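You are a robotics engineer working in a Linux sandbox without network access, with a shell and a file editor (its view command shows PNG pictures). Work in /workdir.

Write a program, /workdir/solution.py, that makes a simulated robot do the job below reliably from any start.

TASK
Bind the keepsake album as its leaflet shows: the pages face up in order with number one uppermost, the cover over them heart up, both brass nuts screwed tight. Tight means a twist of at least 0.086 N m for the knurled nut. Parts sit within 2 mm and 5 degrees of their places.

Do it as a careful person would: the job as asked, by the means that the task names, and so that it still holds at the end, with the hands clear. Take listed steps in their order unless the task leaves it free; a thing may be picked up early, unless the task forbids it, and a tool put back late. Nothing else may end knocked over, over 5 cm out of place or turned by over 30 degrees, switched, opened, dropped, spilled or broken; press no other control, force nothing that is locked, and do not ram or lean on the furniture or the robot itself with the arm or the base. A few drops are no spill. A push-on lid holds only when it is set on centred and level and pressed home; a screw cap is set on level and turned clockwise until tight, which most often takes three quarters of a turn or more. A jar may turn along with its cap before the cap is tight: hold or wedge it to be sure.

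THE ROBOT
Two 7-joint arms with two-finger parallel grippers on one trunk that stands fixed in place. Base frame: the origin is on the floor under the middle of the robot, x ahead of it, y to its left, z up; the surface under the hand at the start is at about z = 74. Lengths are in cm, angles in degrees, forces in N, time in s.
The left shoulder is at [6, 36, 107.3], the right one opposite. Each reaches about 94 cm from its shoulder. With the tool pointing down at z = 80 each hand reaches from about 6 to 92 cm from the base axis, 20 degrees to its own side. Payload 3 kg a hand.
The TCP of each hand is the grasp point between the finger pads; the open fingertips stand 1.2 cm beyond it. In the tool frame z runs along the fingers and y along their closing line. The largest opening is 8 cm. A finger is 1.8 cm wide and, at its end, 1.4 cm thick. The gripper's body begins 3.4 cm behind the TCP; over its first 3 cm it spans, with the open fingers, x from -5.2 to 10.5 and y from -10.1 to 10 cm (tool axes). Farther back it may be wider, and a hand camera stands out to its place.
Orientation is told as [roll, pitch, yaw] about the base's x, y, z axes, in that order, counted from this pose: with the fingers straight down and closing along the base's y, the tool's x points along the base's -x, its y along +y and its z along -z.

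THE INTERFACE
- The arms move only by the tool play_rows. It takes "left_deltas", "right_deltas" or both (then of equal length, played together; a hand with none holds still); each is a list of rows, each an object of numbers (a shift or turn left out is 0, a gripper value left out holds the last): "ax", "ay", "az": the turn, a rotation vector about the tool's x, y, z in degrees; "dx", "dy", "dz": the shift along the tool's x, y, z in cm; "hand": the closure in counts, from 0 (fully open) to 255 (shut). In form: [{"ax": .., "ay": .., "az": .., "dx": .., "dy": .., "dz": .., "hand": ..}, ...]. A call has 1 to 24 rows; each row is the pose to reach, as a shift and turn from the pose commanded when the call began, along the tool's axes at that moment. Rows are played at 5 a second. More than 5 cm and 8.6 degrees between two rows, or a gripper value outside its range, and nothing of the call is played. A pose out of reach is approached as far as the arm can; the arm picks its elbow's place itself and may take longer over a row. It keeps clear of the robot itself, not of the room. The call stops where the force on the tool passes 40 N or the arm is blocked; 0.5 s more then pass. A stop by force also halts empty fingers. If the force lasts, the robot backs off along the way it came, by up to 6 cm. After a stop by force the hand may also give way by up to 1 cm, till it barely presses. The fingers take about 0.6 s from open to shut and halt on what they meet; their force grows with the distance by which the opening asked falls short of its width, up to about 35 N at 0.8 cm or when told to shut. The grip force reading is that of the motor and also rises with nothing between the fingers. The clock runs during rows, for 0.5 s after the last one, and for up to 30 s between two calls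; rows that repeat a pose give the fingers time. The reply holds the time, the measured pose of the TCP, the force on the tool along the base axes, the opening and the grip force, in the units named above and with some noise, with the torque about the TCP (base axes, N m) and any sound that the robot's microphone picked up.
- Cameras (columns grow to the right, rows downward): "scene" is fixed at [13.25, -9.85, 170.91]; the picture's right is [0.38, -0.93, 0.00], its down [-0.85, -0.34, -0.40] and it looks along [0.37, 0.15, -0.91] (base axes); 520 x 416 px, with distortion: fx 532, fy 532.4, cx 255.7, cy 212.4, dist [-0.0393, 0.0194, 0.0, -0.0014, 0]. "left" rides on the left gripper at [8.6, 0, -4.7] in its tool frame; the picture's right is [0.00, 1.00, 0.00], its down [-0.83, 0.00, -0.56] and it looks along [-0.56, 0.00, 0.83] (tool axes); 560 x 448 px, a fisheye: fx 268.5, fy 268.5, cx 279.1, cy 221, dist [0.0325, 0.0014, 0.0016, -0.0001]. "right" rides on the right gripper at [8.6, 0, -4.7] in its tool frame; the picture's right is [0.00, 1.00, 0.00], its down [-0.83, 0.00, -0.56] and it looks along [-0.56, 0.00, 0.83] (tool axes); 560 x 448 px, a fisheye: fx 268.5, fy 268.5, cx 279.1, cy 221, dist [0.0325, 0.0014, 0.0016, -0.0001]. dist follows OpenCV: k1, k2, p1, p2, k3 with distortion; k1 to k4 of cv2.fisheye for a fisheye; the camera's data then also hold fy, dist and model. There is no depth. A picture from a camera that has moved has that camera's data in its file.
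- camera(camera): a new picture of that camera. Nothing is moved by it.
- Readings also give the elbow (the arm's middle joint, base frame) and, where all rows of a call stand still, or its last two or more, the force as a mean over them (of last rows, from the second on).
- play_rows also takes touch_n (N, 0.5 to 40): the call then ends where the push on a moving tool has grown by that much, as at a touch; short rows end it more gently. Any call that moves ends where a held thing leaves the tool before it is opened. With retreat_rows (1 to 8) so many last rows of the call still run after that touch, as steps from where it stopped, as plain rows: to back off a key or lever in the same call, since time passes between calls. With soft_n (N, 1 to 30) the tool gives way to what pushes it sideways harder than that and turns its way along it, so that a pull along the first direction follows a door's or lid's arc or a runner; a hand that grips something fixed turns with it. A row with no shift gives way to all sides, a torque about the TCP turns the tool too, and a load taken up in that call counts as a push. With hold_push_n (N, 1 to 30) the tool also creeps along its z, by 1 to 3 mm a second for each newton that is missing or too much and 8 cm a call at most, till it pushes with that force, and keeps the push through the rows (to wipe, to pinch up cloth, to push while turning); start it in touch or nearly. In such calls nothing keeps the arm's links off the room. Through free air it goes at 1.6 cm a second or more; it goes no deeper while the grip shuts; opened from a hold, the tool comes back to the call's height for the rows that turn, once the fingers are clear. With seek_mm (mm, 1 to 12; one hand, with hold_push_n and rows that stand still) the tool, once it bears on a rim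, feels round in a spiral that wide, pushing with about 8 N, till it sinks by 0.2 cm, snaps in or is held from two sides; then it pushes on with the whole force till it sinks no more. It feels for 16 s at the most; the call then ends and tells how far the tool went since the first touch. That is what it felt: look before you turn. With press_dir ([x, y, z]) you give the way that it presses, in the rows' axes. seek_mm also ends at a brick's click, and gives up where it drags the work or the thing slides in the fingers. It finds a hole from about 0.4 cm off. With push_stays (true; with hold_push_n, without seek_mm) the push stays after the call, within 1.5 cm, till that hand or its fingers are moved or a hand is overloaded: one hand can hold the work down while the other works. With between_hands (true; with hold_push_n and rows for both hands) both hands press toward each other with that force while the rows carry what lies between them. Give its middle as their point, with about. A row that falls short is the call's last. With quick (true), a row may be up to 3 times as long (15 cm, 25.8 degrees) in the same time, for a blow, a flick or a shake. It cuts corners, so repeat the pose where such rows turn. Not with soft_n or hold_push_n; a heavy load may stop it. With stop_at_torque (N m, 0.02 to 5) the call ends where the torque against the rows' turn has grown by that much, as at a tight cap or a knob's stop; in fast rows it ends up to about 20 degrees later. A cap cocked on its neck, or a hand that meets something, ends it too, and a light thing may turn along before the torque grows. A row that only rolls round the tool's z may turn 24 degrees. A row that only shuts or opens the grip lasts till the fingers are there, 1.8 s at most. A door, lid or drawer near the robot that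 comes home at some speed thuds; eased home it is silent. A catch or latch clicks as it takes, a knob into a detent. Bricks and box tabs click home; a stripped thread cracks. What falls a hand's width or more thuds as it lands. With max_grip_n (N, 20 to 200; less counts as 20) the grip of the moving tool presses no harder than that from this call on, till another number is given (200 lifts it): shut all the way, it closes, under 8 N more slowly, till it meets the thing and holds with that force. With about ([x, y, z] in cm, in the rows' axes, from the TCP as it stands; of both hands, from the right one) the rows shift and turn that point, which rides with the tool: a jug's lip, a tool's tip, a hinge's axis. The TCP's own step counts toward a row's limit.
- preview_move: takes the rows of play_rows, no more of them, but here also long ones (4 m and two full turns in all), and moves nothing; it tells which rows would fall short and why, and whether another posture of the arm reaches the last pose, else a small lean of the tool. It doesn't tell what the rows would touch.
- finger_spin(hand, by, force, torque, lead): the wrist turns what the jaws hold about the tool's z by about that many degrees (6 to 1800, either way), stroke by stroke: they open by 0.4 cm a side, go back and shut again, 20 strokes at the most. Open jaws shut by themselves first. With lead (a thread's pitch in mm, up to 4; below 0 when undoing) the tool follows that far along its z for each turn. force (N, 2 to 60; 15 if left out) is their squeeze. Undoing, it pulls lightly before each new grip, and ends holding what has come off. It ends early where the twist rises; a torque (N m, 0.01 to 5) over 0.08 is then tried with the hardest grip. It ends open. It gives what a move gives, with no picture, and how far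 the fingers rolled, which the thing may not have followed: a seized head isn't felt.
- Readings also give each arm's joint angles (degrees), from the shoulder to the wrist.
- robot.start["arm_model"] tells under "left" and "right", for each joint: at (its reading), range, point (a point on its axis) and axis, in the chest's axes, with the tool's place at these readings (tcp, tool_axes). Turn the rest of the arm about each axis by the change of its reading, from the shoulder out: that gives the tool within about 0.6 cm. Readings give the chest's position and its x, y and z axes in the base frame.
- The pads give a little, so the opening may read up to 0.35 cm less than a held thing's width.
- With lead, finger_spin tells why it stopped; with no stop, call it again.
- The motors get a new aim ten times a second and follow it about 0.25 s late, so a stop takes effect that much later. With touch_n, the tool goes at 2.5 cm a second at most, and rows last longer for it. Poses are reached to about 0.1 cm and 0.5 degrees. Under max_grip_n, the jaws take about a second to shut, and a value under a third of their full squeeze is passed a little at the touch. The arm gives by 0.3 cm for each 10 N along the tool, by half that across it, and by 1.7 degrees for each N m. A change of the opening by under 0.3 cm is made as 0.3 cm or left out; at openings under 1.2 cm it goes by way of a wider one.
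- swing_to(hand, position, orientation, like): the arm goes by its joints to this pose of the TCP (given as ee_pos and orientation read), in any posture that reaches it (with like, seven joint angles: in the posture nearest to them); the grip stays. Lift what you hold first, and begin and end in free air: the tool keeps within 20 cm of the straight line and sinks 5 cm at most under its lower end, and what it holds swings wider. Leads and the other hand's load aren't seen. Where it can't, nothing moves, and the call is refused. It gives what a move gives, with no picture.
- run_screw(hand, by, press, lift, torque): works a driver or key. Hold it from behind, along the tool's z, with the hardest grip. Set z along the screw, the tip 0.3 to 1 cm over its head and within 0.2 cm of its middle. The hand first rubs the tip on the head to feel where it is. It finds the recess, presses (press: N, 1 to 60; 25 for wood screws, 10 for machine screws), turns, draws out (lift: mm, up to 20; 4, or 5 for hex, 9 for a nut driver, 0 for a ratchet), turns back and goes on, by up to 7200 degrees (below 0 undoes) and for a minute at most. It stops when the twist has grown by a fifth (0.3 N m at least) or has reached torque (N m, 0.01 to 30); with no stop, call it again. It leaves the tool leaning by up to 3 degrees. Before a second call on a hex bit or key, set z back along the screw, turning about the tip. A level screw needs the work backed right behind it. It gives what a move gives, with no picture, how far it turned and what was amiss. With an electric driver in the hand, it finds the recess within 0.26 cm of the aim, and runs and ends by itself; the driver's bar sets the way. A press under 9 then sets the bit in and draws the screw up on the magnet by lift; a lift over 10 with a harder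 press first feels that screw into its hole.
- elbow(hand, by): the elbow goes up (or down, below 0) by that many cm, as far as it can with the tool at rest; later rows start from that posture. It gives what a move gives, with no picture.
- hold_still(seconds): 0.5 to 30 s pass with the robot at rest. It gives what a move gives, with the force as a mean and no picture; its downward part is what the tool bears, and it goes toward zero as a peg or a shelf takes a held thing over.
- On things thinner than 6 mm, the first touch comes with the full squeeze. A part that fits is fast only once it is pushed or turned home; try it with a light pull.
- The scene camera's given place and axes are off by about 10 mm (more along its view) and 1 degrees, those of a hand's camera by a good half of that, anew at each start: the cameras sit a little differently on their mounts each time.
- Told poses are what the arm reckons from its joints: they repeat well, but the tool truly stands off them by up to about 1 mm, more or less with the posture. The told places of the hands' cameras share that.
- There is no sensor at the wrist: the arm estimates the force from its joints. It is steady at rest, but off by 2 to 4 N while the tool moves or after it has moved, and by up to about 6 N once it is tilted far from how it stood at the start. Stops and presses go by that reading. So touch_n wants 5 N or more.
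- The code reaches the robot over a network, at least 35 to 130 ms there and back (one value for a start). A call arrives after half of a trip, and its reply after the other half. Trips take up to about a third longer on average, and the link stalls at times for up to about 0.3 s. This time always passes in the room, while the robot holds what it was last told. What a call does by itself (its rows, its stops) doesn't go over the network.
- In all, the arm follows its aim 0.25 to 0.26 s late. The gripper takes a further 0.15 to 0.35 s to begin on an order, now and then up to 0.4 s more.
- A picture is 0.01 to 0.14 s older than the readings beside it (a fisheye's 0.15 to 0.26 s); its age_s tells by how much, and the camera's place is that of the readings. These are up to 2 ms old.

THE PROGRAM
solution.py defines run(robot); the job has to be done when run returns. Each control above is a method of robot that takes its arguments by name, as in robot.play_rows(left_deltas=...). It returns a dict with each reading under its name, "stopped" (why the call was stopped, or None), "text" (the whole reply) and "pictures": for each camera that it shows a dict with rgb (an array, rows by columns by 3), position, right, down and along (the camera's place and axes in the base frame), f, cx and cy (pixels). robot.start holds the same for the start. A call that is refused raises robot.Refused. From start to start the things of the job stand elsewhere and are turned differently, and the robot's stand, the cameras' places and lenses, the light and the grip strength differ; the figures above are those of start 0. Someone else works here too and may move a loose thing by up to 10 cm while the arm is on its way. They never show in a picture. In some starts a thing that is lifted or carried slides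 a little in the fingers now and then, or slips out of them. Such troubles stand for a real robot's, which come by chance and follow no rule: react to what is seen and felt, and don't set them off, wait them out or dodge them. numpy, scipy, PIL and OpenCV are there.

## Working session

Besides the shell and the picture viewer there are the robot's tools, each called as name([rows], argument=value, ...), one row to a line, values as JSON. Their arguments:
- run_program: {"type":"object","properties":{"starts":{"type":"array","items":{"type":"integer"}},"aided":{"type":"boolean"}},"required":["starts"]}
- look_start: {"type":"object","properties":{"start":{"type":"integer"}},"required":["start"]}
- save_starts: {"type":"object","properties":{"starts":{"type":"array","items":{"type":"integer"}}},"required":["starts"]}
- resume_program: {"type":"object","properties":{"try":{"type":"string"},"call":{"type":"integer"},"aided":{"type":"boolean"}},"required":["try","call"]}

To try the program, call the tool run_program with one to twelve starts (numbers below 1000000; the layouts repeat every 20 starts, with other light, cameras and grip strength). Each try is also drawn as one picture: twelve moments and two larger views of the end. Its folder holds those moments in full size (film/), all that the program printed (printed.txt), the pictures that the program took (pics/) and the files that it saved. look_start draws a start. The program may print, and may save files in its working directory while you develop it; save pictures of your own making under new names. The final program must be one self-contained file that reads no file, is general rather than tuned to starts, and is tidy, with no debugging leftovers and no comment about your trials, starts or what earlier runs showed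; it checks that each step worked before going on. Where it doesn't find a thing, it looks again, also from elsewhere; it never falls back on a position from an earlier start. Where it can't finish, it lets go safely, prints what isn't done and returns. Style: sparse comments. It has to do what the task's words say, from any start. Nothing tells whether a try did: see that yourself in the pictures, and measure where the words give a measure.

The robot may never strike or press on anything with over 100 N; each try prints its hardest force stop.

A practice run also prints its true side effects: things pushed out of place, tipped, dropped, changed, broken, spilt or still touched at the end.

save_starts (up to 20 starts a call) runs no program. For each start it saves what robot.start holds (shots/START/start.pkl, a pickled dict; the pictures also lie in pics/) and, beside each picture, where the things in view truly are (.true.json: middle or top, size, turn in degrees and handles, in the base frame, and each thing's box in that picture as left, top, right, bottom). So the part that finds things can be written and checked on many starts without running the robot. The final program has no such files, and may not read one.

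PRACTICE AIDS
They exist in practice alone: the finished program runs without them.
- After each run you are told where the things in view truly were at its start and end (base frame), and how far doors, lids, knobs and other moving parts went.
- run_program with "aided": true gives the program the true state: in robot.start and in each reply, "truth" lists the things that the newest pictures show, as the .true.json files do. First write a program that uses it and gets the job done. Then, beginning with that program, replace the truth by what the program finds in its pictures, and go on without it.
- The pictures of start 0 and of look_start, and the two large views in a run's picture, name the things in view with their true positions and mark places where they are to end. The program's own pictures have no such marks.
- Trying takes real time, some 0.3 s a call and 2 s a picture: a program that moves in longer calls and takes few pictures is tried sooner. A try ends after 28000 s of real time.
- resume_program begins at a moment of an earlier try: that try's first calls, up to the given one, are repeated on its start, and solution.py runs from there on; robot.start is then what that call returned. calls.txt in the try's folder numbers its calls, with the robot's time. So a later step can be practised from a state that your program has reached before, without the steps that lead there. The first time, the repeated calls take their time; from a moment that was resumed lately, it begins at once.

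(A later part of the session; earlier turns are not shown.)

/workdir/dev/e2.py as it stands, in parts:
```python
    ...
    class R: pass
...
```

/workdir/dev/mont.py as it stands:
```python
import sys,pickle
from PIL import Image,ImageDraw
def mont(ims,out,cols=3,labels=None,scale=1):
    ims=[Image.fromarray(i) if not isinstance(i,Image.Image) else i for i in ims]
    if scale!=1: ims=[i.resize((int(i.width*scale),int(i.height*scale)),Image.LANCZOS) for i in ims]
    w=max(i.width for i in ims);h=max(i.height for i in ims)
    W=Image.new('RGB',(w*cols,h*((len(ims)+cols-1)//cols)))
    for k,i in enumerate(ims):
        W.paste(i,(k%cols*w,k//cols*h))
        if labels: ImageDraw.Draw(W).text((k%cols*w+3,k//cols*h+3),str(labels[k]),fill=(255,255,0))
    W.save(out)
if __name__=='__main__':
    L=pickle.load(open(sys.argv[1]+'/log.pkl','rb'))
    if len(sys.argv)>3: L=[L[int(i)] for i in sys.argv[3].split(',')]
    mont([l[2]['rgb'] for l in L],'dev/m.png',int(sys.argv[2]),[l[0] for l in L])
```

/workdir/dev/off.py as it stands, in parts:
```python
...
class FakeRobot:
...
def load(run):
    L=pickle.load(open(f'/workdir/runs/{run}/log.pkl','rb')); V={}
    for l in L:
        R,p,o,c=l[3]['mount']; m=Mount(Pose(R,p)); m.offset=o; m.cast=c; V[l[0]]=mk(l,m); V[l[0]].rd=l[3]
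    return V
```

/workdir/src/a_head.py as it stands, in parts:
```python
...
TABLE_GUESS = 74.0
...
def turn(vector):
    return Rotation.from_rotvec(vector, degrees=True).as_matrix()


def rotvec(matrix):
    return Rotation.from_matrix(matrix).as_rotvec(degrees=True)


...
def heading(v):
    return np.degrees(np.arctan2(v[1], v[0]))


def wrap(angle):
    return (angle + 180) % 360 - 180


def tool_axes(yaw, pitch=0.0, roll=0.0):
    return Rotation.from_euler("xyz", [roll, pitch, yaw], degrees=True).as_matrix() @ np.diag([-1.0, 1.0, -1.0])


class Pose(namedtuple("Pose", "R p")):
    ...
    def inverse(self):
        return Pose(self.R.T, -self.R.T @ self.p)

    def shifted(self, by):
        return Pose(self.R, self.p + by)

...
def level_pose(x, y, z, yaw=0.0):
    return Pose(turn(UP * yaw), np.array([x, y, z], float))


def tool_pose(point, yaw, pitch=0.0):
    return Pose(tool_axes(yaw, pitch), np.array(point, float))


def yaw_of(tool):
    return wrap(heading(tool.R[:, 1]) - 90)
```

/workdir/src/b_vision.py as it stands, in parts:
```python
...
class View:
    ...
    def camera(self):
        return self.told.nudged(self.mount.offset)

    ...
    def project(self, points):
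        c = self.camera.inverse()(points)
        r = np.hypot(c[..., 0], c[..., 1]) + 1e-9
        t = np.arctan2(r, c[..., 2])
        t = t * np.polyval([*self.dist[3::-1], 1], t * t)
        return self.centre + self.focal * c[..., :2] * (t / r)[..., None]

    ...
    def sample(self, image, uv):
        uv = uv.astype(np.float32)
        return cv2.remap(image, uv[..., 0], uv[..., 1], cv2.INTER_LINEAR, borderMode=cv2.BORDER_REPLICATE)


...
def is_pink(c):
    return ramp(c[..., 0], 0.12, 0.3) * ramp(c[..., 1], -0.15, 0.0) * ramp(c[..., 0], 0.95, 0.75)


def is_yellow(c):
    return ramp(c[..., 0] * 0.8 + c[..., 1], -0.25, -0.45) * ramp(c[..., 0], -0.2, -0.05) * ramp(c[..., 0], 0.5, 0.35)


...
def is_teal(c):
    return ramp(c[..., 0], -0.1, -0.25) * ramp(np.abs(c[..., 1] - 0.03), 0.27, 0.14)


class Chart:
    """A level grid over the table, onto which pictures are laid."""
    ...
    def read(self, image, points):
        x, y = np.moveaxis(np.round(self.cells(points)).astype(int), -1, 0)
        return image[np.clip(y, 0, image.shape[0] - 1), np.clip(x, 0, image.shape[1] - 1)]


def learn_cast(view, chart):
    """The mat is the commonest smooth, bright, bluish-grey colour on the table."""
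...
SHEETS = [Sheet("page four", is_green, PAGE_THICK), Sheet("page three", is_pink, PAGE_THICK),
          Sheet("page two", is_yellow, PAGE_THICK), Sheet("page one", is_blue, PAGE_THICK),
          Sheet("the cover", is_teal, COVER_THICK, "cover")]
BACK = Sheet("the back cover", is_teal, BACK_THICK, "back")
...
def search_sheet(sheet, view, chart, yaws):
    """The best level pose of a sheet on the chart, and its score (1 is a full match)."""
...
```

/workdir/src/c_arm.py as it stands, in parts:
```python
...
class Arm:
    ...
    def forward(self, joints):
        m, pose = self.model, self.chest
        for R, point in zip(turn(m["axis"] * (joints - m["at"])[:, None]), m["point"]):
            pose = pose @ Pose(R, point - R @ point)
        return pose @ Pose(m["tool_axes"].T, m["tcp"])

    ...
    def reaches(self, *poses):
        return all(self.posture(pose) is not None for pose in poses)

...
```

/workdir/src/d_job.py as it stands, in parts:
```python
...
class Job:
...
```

resume_program(try="009_start17", call=310, aided=true)

```text
start 17: the program ran to its end; ended at 934 s after 101 calls; force stops 0; side effects: none; picture: runs/011_start17/film.png
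truly, at the start (base frame, cm): page four middle [57.7, -20.6, 76.1], turned -90.0 degrees; page three middle [47.7, 29.4, 76.1], turned -90.0 degrees; page two middle [57.7, 29.4, 76.1], turned -90.0 degrees; page one middle [47.7, -20.6, 76.1], turned -90.0 degrees; front cover middle [37.7, 29.4, 76.1], turned -90.0 degrees; knurled nut middle [28.3, -23.9, 74.9], turned 93.0 degrees; knurled nut middle [28.3, -13.7, 74.6], turned 105.0 degrees; keepsake album leaflet middle [76.8, -3.3, 87.3], turned -96.0 degrees; back cover with posts middle [50.2, 4.4, 76.3], turned -90.0 degrees; keepsake album project board middle [46.2, 4.4, 74.9], turned -90.0 degrees; cardboard base middle [54.2, 54.3, 74.5], turned 101.0 degrees
truly, at the end (base frame, cm): page four middle [50.2, 4.4, 75.6], turned -90.0 degrees; page three middle [50.2, 4.4, 75.9], turned -90.0 degrees; page two middle [50.2, 4.4, 76.2], turned -90.0 degrees; page one middle [50.2, 4.4, 76.6], turned -91.0 degrees; front cover middle [50.2, 4.4, 76.9], turned -91.0 degrees; knurled nut middle [48.3, 10.2, 77.8], turned 52.0 degrees; knurled nut middle [52.1, 10.2, 77.8], turned -174.0 degrees; back cover with posts middle [50.2, 4.4, 76.3], turned -90.0 degrees; keepsake album project board middle [46.2, 4.4, 74.9], turned -90.0 degrees; keepsake album leaflet middle [76.8, -3.3, 87.3], turned -96.0 degrees
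 -91.0, -90.0]
side 1 tq 0.100 w 2.77 ['fingers rolled: 2.0', 'strokes: 2'] True nuts [67.0, -160.0] sheets [-90.0, -91.0, -91.0, -91.0, -91.0, -90.0]
side 1 tq 0.120 w 2.66 ['fingers rolled: 2.0', 'strokes: 2'] True nuts [66.0, -160.0] sheets [-90.0, -91.0, -91.0, -91.0, -91.0, -90.0]
side 1 tq 0.160 w 2.7 ['fingers rolled: 40.0', 'strokes: 1'] False nuts [59.0, -161.0] sheets [-91.0, -92.0, -92.0, -92.0, -92.0, -90.0]
side -1 tq 0.050 w 2.66 ['fingers rolled: 1.0', 'strokes: 2'] True nuts [59.0, -158.0] sheets [-90.0, -91.0, -91.0, -91.0, -91.0, -90.0]
side -1 tq 0.079 w 2.77 ['fingers rolled: 2.0', 'strokes: 2'] True nuts [59.0, -156.0] sheets [-90.0, -91.0, -91.0, -92.0, -92.0, -90.0]
side -1 tq 0.100 w 2.77 ['fingers rolled: 2.0', 'strokes: 2'] True nuts [59.0, -158.0] sheets [-90.0, -91.0, -91.0, -91.0, -92.0, -90.0]
side -1 tq 0.120 w 2.7 ['fingers rolled: 2.0', 'strokes: 2'] True nuts [59.0, -159.0] sheets [-90.0, -91.0, -91.0, -91.0, -92.0, -90.0]
side -1 tq 0.160 w 2.7 ['fingers rolled: 2.0', 'strokes: 2'] True nuts [59.0, -165.0] sheets [-91.0, -91.0, -91.0, -92.0, -92.0, -90.0]
down w 7.42 [] False nuts [59.0, -165.0] sheets [-91.0, -91.0, -91.0, -92.0, -92.0, -90.0]
hard w 5.58 [] False nuts [59.0, -165.0] sheets [-90.0, -90.0, -90.0, -90.0, -91.0, -90.0]
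side 1 tq 0.079 w 2.81 ['fingers rolled: 1.0', 'strokes: 2'] True nuts [60.0, -164.0] sheets [-90.0, -90.0, -90.0, -90.0, -90.0, -90.0]
side 1 tq 0.120 w 2.81 ['fingers rolled: 2.0', 'strokes: 2'] True nuts [60.0, -164.0] sheets [-89.0, -90.0, -90.0, -90.0, -90.0, -90.0]
side 1 tq 0.160 w 2.74 ['fingers rolled: 40.0', 'strokes: 1'] False nuts [59.0, -165.0] sheets [-90.0, -90.0, -90.0, -90.0, -91.0, -90.0]
side -1 tq 0.079 w 2.77 ['fingers rolled: 1.0', 'strokes: 2'] True nuts [59.0, -165.0] sheets [-90.0, -90.0, -90.0, -90.0, -90.0, -90.0]
side -1 tq 0.120 w 2.77 ['fingers rolled: 2.0', 'strokes: 2'] True nuts [60.0, -164.0] sheets [-89.0, -89.0, -89.0, -89.0, -90.0, -90.0]
side -1 tq 0.160 w 2.7 ['fingers rolled: 40.0', 'strokes: 2'] False nuts [59.0, -167.0] sheets [-90.0, -90.0, -90.0, -90.0, -91.0, -90.0]
[(0, 0.2), (2, 0.32), (4, 0.25), (6, 0.31), (9, 0.24), (12, 0.25), (16, 0.18), (22, 0.1), (30, 0.2)]
curve w 1.69 [] False nuts [52.0, -167.0] sheets [-90.0, -90.0, -90.0, -90.0, -91.0, -91.0]
[(0, 0.23), (2, 0.32), (4, 0.25), (6, 0.19), (9, 0.23), (12, 0.37), (16, 0.29), (22, 0.17), (30, 0.29)]
curve w 1.69 [] False nuts [52.0, -174.0] sheets [-90.0, -90.0, -90.0, -91.0, -91.0, -91.0]
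```

```bash
cd /workdir && cat > dev/reach.py <<'EOF'
exec(open('dev/off.py').read())
job=Job(FakeRobot(3))
from multiprocessing import Pool
def cell(a):
    x,y=a; s=np.array([x,y,75.55]); out=''
    for arm in job.arms:
        P=[tool_pose(s,0).shifted(-tool_axes(0)@np.array(p)) for p in ((7.5,0,7),(1,4*arm.sign,4.5),(0,0,0.8),(0,0,4.5))]
        ok=[arm.reaches(p) for p in P]
        out+= arm.side[0].upper() if all(ok) else arm.side[0] if ok[2] and ok[3] else '.'
    return out
xs=range(24,78,4); ys=range(48,-53,-4)
with Pool(8) as p: R=p.map(cell,[(x,y) for x in xs for y in ys])
print('   ',' '.join('%3d'%y for y in ys))
for i,x in enumerate(xs): print('%3d'%x,' '.join('%3s'%c for c in R[i*len(ys):(i+1)*len(ys)]))
print(job.left.model['range'])
EOF
nproc; time python3 dev/reach.py; python3 - <<'EOF'
import json,glob
for n in range(20):
    t=json.load(open(sorted(glob.glob(f'/workdir/shots/{n}/pics/*scene.true.json'))[0]))
    t=t if isinstance(t,list) else t.get('things',t)
    print(n,[(x['centre'],x['tilt']) for x in t if 'nut' in x['name']],[x['centre'][:2] for x in t if 'posts' in x['name']])
EOF
```

```text
2
     48  44  40  36  32  28  24  20  16  12   8   4   0  -4  -8 -12 -16 -20 -24 -28 -32 -36 -40 -44 -48 -52
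 24  l.  ..  .r  .R  .R  .R  .R  .R  .R  .R  LR  LR  LR  LR  LR  L.  L.  L.  L.  L.  L.  L.  l.  ..  ..  ..
 28  ..  ..  Lr  .R  .R  lR  .R  .R  .R  LR  LR  LR  LR  LR  LR  LR  L.  L.  L.  L.  L.  L.  lR  .r  ..  ..
 32  ..  ..  ..  .R  .R  .R  .R  .R  LR  LR  LR  LR  LR  LR  LR  LR  LR  L.  L.  L.  L.  l.  ..  ..  ..  ..
 36  L.  ..  ..  .r  .R  .R  LR  LR  LR  LR  LR  LR  LR  LR  LR  LR  LR  LR  LR  L.  L.  l.  ..  ..  .R  .R
 40  L.  L.  L.  Lr  LR  LR  LR  LR  LR  LR  LR  LR  LR  LR  LR  LR  LR  LR  LR  LR  LR  lR  .R  .R  .R  .R
 44  L.  L.  L.  L.  Lr  LR  LR  LR  LR  LR  LR  LR  LR  LR  LR  LR  LR  LR  LR  LR  lR  .R  .R  .R  .R  .R
 48  L.  L.  L.  L.  Lr  Lr  LR  LR  LR  LR  LR  LR  LR  LR  LR  LR  LR  LR  LR  lR  lR  .R  .R  .R  .R  .R
 52  L.  L.  L.  L.  L.  Lr  LR  LR  LR  LR  LR  LR  LR  LR  LR  LR  LR  LR  LR  lR  .R  .R  .R  .R  .R  .R
 56  L.  L.  L.  L.  L.  L.  Lr  LR  LR  LR  LR  LR  LR  LR  LR  LR  LR  LR  lR  .R  .R  .R  .R  .R  .R  .R
 60  L.  L.  L.  L.  L.  L.  L.  Lr  LR  LR  LR  LR  LR  LR  LR  LR  LR  lR  .R  .R  .R  .R  .R  .R  .R  .R
 64  L.  L.  L.  L.  L.  L.  L.  L.  Lr  Lr  LR  LR  LR  LR  LR  lR  lR  .R  .R  .R  .R  .R  .R  .R  .R  .R
 68  L.  L.  L.  L.  L.  L.  L.  L.  L.  Lr  Lr  LR  LR  LR  lR  lR  .R  .R  .R  .R  .R  .R  .R  .R  .R  .R
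 72  L.  L.  L.  L.  L.  L.  L.  L.  L.  L.  Lr  Lr  lr  lR  lR  .R  .R  .R  .R  .R  .R  .R  .R  .R  .R  .R
 76  L.  L.  L.  L.  L.  L.  L.  L.  L.  l.  l.  l.  lr  .r  .r  .r  .R  .R  .R  .R  .R  .R  .R  .R  .R  .R
[[-164.  164.]
 [ -99.   99.]
 [-164.  164.]
 [   6.  174.]
 [-164.  164.]
 [ -33.  179.]
 [-209.  119.]]
0 [([35.0, -0.5, 75.5], 0), ([44.8, -3.4, 75.5], 0)] [[55.2, -5.6]]
1 [([52.3, -8.5, 75.5], 0), ([29.8, -11.3, 75.5], 0)] [[50.2, 4.4]]
2 [([60.3, 4.6, 75.5], 0), ([44.0, 9.4, 75.5], 0)] [[50.2, 4.4]]
3 [([41.3, -7.2, 75.5], 0), ([36.1, -36.0, 75.5], 0)] [[55.2, -5.6]]
4 [([35.0, -26.1, 75.5], 0), ([60.4, -15.3, 75.5], 0)] [[50.2, -0.6]]
5 [([38.7, -12.6, 75.5], 0), ([30.8, -11.7, 75.5], 0)] [[50.2, -5.6]]
6 [([37.8, -17.5, 75.5], 0), ([28.1, -25.0, 74.9], 85)] [[50.2, -5.6]]
7 [([55.5, -10.9, 75.5], 0), ([29.5, -23.1, 75.5], 0)] [[50.2, -5.6]]
8 [([42.5, -5.8, 75.5], 0), ([33.5, -1.8, 75.5], 0)] [[50.2, 4.4]]
9 [([41.4, -26.7, 75.5], 0), ([50.8, -10.4, 75.5], 0)] [[50.2, 4.4]]
10 [([40.5, 3.2, 75.5], 0), ([38.5, -27.1, 75.5], 0)] [[55.2, -0.6]]
11 [([30.9, 3.0, 74.6], 180), ([35.7, -5.3, 75.5], 0)] [[55.2, -5.6]]
12 [([41.1, -1.6, 75.5], 0), ([64.4, -26.4, 74.6], 0)] [[50.2, -0.6]]
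13 [([41.1, -17.5, 75.5], 0), ([61.7, -10.6, 75.5], 0)] [[50.2, -0.6]]
14 [([37.4, -16.9, 75.5], 0), ([48.1, -25.8, 75.5], 0)] [[50.2, -10.6]]
15 [([56.5, -5.0, 75.5], 0), ([33.5, 2.8, 75.5], 0)] [[50.2, 4.4]]
16 [([47.6, -30.7, 75.5], 0), ([35.6, -4.1, 75.5], 0)] [[50.2, 4.4]]
17 [([28.3, -23.9, 74.9], 90), ([28.3, -13.7, 74.6], 0)] [[50.2, 4.4]]
18 [([50.0, 11.5, 75.5], 0), ([53.4, -2.6, 75.5], 0)] [[60.2, 4.4]]
19 [([33.6, -22.5, 75.5], 0), ([48.8, -6.4, 75.5], 0)] [[50.2, 4.4]]
real	0m40.750s
user	1m19.509s
sys	0m0.214s
```

```bash
cd /workdir && cat > dev/reach2.py <<'EOF'
exec(open('dev/off.py').read())
job=Job(FakeRobot(3)); a=job.right
def ik(self,pose,sw):
    low, high = self.model["range"].T + np.array([[4], [-4]])
    bearing = -self.sign * heading(pose.p - self.shoulder)
    wrist = wrap(bearing + self.sign * yaw_of(pose) + 45) - 45
    rest = np.array([bearing, 25, 0, 125, 0, 35, wrist])
    def miss(joints):
        off = pose.inverse() @ self.forward(joints)
        return np.concatenate([off.p * 3, rotvec(off.R), (joints - rest) * [0.02, 0, 0.03, 0, 0.02, 0, 0]])
    start = np.clip(rest + sw, low + 1, high - 1)
    f = least_squares(miss, start, bounds=(low, high), xtol=1e-4, ftol=1e-4, max_nfev=60)
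    return f.x, np.abs(f.fun[:6]).max(), f.nfev
def elbow(j):
    m, pose = a.model, a.chest
    for R, point in list(zip(turn(m["axis"] * (j - m["at"])[:, None]), m["point"]))[:3]: pose = pose @ Pose(R, point - R @ point)
    return pose(m['point'][3])
for p in ((40,-36,76.3),(36,-36,76.3),(36,-36,80),(32,-40,76.3),(32,-40,80),(28,-36,76.3),(28,-36,80),(28.5,-36,82.5),(28,-44,76.3)):
    for sw in ([0]*7,[25,0,-25,0,25,0,0],[60,20,-60,20,-60,10,0],[-60,20,60,20,60,10,0]):
        j,e,n=ik(a,tool_pose(p,0),np.array(sw)); print(p,sw[0],j.round(),round(e,2),n,elbow(j).round())
EOF
python3 dev/reach2.py
```

```text
(40, -36, 76.3) 0 [ -0.  16.  -0. 164.   0.   0.  -0.] 0.0 14 [ 23. -36. 135.]
(40, -36, 76.3) 25 [ -0.  16.  -0. 164.   0.   0.  -0.] 0.0 24 [ 23. -36. 135.]
(40, -36, 76.3) 60 [ -0.  16.  -0. 164.   0.   0.  -0.] 0.0 15 [ 23. -36. 135.]
(40, -36, 76.3) -60 [ -0.  16.  -0. 164.   0.   0.  -0.] 0.0 16 [ 23. -36. 135.]
(36, -36, 76.3) 0 [ -0.  14.  -0. 170.   0.  -4.  -0.] 0.0 25 [ 22. -36. 136.]
(36, -36, 76.3) 25 [ -0.  14.  -0. 170.   0.  -4.  -0.] 0.0 26 [ 22. -36. 136.]
(36, -36, 76.3) 60 [ -0.  14.  -0. 170.   0.  -4.  -0.] 0.0 24 [ 22. -36. 136.]
(36, -36, 76.3) -60 [ -0.  14.  -0. 170.   0.  -4.  -0.] 0.0 20 [ 22. -36. 136.]
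(36, -36, 80) 0 [ 44.   6. -34. 170.  38.   6. -27.] 0.58 11 [ 16. -32. 138.]
(36, -36, 80) 25 [ 44.   6. -34. 170.  38.   6. -27.] 0.58 13 [ 16. -32. 138.]
(36, -36, 80) 60 [ 44.   6. -34. 170.  38.   6. -27.] 0.58 11 [ 16. -32. 138.]
(36, -36, 80) -60 [-45.   6.  34. 170. -38.   6.  27.] 0.58 11 [ 16. -40. 138.]
(32, -40, 76.3) 0 [-20.  16.  26. 170.  59.  -8. -54.] 0.27 27 [ 22. -38. 136.]
(32, -40, 76.3) 25 [-20.  16.  26. 170.  59.  -8. -54.] 0.27 32 [ 22. -38. 136.]
(32, -40, 76.3) 60 [-20.  16.  26. 170.  59.  -8. -54.] 0.27 22 [ 22. -38. 136.]
(32, -40, 76.3) -60 [  2.  16. -26. 170. -59.  -8.  36.] 0.24 21 [ 22. -39. 136.]
(32, -40, 80) 0 [ 88.  21. -73. 170.  80.  20. -63.] 0.74 17 [ 14. -23. 136.]
(32, -40, 80) 25 [ 88.  21. -73. 170.  80.  20. -63.] 0.75 12 [ 14. -23. 136.]
(32, -40, 80) 60 [ 88.  21. -73. 170.  80.  20. -63.] 0.75 16 [ 14. -23. 136.]
(32, -40, 80) -60 [-106.   21.   73.  170.  -80.   20.   46.] 0.75 16 [ 10. -51. 136.]
(28, -36, 76.3) 0 [ 28.  15.  -6. 166. 113.   2. -91.] 0.3 15 [ 21. -29. 136.]
(28, -36, 76.3) 25 [ 28.  15.  -6. 166. 113.   2. -91.] 0.3 17 [ 21. -29. 136.]
(28, -36, 76.3) 60 [ -28.   15.    6.  166. -113.    2.   91.] 0.3 14 [ 21. -43. 136.]
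(28, -36, 76.3) -60 [ 28.  15.  -6. 166. 113.   2. -91.] 0.3 11 [ 21. -29. 136.]
(28, -36, 80) 0 [-54.  20.  72. 169. 103. -20. -87.] 0.25 60 [ 20. -42. 136.]
(28, -36, 80) 25 [ -33.   13.   48.  163.  129.  -13. -115.] 0.26 50 [ 20. -38. 137.]
(28, -36, 80) 60 [  33.   13.  -49.  163. -129.  -13.  115.] 0.26 49 [ 20. -34. 137.]
(28, -36, 80) -60 [ -33.   13.   48.  163.  129.  -13. -115.] 0.26 48 [ 20. -38. 137.]
(28.5, -36, 82.5) 0 [ 63. -77. -98. 170. -89.  81.  51.] 7.47 26 [ -1. -67. 113.]
(28.5, -36, 82.5) 25 [117.  78. -82. 170.  90.  81. -51.] 7.46 19 [ -1.  -5. 113.]
(28.5, -36, 82.5) 60 [ 63. -77. -98. 170. -89.  81.  51.] 7.48 18 [ -1. -67. 113.]
(28.5, -36, 82.5) -60 [-63. -77.  98. 170.  89.  81. -51.] 7.45 19 [ -1.  -5. 113.]
(28, -44, 76.3) 0 [   3.   16.   -2.  165.  106.    1. -105.] 0.29 17 [ 22. -35. 136.]
(28, -44, 76.3) 25 [   3.   16.   -2.  165.  106.    1. -105.] 0.28 18 [ 22. -35. 136.]
(28, -44, 76.3) 60 [   3.   16.   -2.  165.  106.    1. -105.] 0.29 14 [ 22. -35. 136.]
(28, -44, 76.3) -60 [   3.   16.   -2.  165.  106.    1. -105.] 0.28 13 [ 22. -35. 136.]
```

```bash
cd /workdir && cat > dev/t_survey.py <<'EOF'
exec(open('dev/off.py').read())
import sys
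for r in sys.argv[1:]:
    V=load(r); ks=sorted(V)[:2]
    T={}
    for k in ks: T.update({t['name']:t for t in V[k].rd['truth']})
    line=r
    for k in ks:
        v=V[k]; v.mount.offset=np.zeros(6); learn_cast(v, Chart((50, 0), np.array([25, 50]), 74.9, 3))
    for s in [*SHEETS,BACK]:
        t=[t for n,t in T.items() if {'the cover':'front cover','the back cover':'back cover'}.get(s.name,s.name) in n][0]
        res=[]
        for k in ks:
            chart = Chart((50, 0), np.array([27, 52]), TABLE_GUESS + 2, 3)
            score,pose=search_sheet(s,V[k],chart,range(0,360,10)); score-=0.005*np.linalg.norm((pose.p-V[k].camera.p)[:2])
            res.append((score,np.linalg.norm(pose.p[:2]-t['centre'][:2]),wrap(heading(pose.R[:,0])-90)))
        b=max(res); line+=' | %s %.2f d%.1f a%d'%(s.name[-4:],*b)
    print(line)
EOF
python3 dev/t_survey.py $(cd runs; ls -d 009_*)
```

```text
009_start1 | four 0.78 d0.6 a0 | hree 0.72 d0.7 a0 |  two 0.86 d0.9 a0 |  one 0.80 d0.3 a0 | over 0.77 d0.7 a0 | over 0.69 d0.9 a-180
009_start11 | four 0.88 d0.7 a0 | hree 0.74 d1.3 a0 |  two 0.73 d1.7 a0 |  one 0.86 d0.4 a0 | over 0.68 d1.1 a0 | over 0.75 d1.9 a0
009_start12 | four 0.78 d1.0 a0 | hree 0.63 d0.4 a0 |  two 0.72 d0.7 a0 |  one 0.79 d0.9 a0 | over 0.74 d0.4 a0 | over 0.75 d0.3 a0
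009_start14 | four 0.75 d0.3 a0 | hree 0.25 d13.1 a0 |  two 0.44 d1.8 a0 |  one 0.86 d0.3 a0 | over 0.59 d1.4 a0 | over 0.74 d1.7 a0
009_start16 | four 0.83 d0.3 a0 | hree 0.65 d1.3 a0 |  two 0.76 d1.6 a0 |  one 0.81 d0.6 a0 | over 0.75 d0.8 a0 | over 0.70 d0.8 a0
009_start17 | four 0.84 d0.4 a0 | hree 0.69 d0.8 a0 |  two 0.83 d1.1 a0 |  one 0.89 d0.4 a0 | over 0.75 d0.5 a0 | over 0.68 d1.8 a0
009_start18 | four 0.70 d1.3 a0 | hree 0.69 d0.7 a0 |  two 0.79 d0.5 a0 |  one 0.83 d1.0 a0 | over 0.76 d0.7 a0 | over 0.71 d1.1 a0
009_start2 | four 0.75 d0.7 a0 | hree 0.67 d0.4 a0 |  two 0.83 d0.5 a0 |  one 0.73 d0.6 a0 | over 0.78 d0.5 a0 | over 0.73 d0.3 a0
009_start3 | four 0.69 d0.8 a0 | hree 0.57 d1.0 a0 |  two 0.70 d1.5 a0 |  one 0.78 d0.7 a0 | over 0.65 d0.5 a0 | over 0.70 d2.9 a0
009_start4 | four 0.73 d1.0 a0 | hree 0.55 d0.5 a0 |  two 0.78 d1.0 a0 |  one 0.77 d0.6 a0 | over 0.74 d0.7 a0 | over 0.78 d0.8 a-180
009_start6 | four 0.86 d0.9 a0 | hree 0.32 d0.1 a0 |  two 0.61 d0.1 a0 |  one 0.92 d0.9 a0 | over 0.70 d0.3 a0 | over 0.75 d0.6 a0
009_start7 | four 0.84 d0.8 a0 | hree 0.75 d0.5 a0 |  two 0.80 d0.5 a0 |  one 0.85 d1.0 a0 | over 0.70 d0.5 a0 | over 0.74 d1.8 a0
```

```bash
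cd /workdir && python3 -c "
exec(open('dev/off.py').read())
import inspect; print(inspect.getsource(mont)[:400])
ims=[]
for r in ('009_start14','009_start6','009_start4'):
    V=load(r); v=V[4]; learn_cast(v, Chart((50, 0), np.array([25, 50]), 74.9, 3))
    ims.append(np.uint8(v.rgb)); ims.append(np.uint8(255*np.dstack([is_pink(v.colour),is_yellow(v.colour),is_teal(v.colour)])))
    t=[t for t in v.rd['truth'] if 'three' in t['name']][0]; P=level_pose(*t['centre'],90)
    uv=v.project(P([[5,0,.15],[6,0,.15],[4.5,1,.15]])); print(r,v.mount.cast,v.sample(v.rgb,uv[None])[0],v.sample(v.colour,uv[None])[0])
cv2.imwrite('dev/m.png',np.vstack([np.hstack(ims[0::2]),np.hstack(ims[1::2])])[...,::-1])
"
```

```text
def mont(ims,out,cols=3,labels=None,scale=1):
    ims=[Image.fromarray(i) if not isinstance(i,Image.Image) else i for i in ims]
    if scale!=1: ims=[i.resize((int(i.width*scale),int(i.height*scale)),Image.LANCZOS) for i in ims]
    w=max(i.width for i in ims);h=max(i.height for i in ims)
    W=Image.new('RGB',(w*cols,h*((len(ims)+cols-1)//cols)))
    for k,i in enumerate(ims):
        W.paste(i,(
009_start14 [-0.09  0.  ] [[253.53 252.53 254.38]
 [255.   254.88 255.  ]
 [255.   255.   254.  ]] [[ 0.09  0.  ]
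 [ 0.09  0.  ]
 [ 0.09 -0.  ]]
009_start6 [ 0.13 -0.09] [[255.   185.2  186.62]
 [254.67 185.19 186.84]
 [250.72 174.72 173.22]] [[0.17 0.1 ]
 [0.17 0.1 ]
 [0.2  0.08]]
009_start4 [-0.03 -0.02] [[253.75 187.5  205.94]
 [255.   181.04 199.06]
 [255.   200.   218.38]] [[0.32 0.1 ]
 [0.36 0.1 ]
 [0.26 0.1 ]]
```

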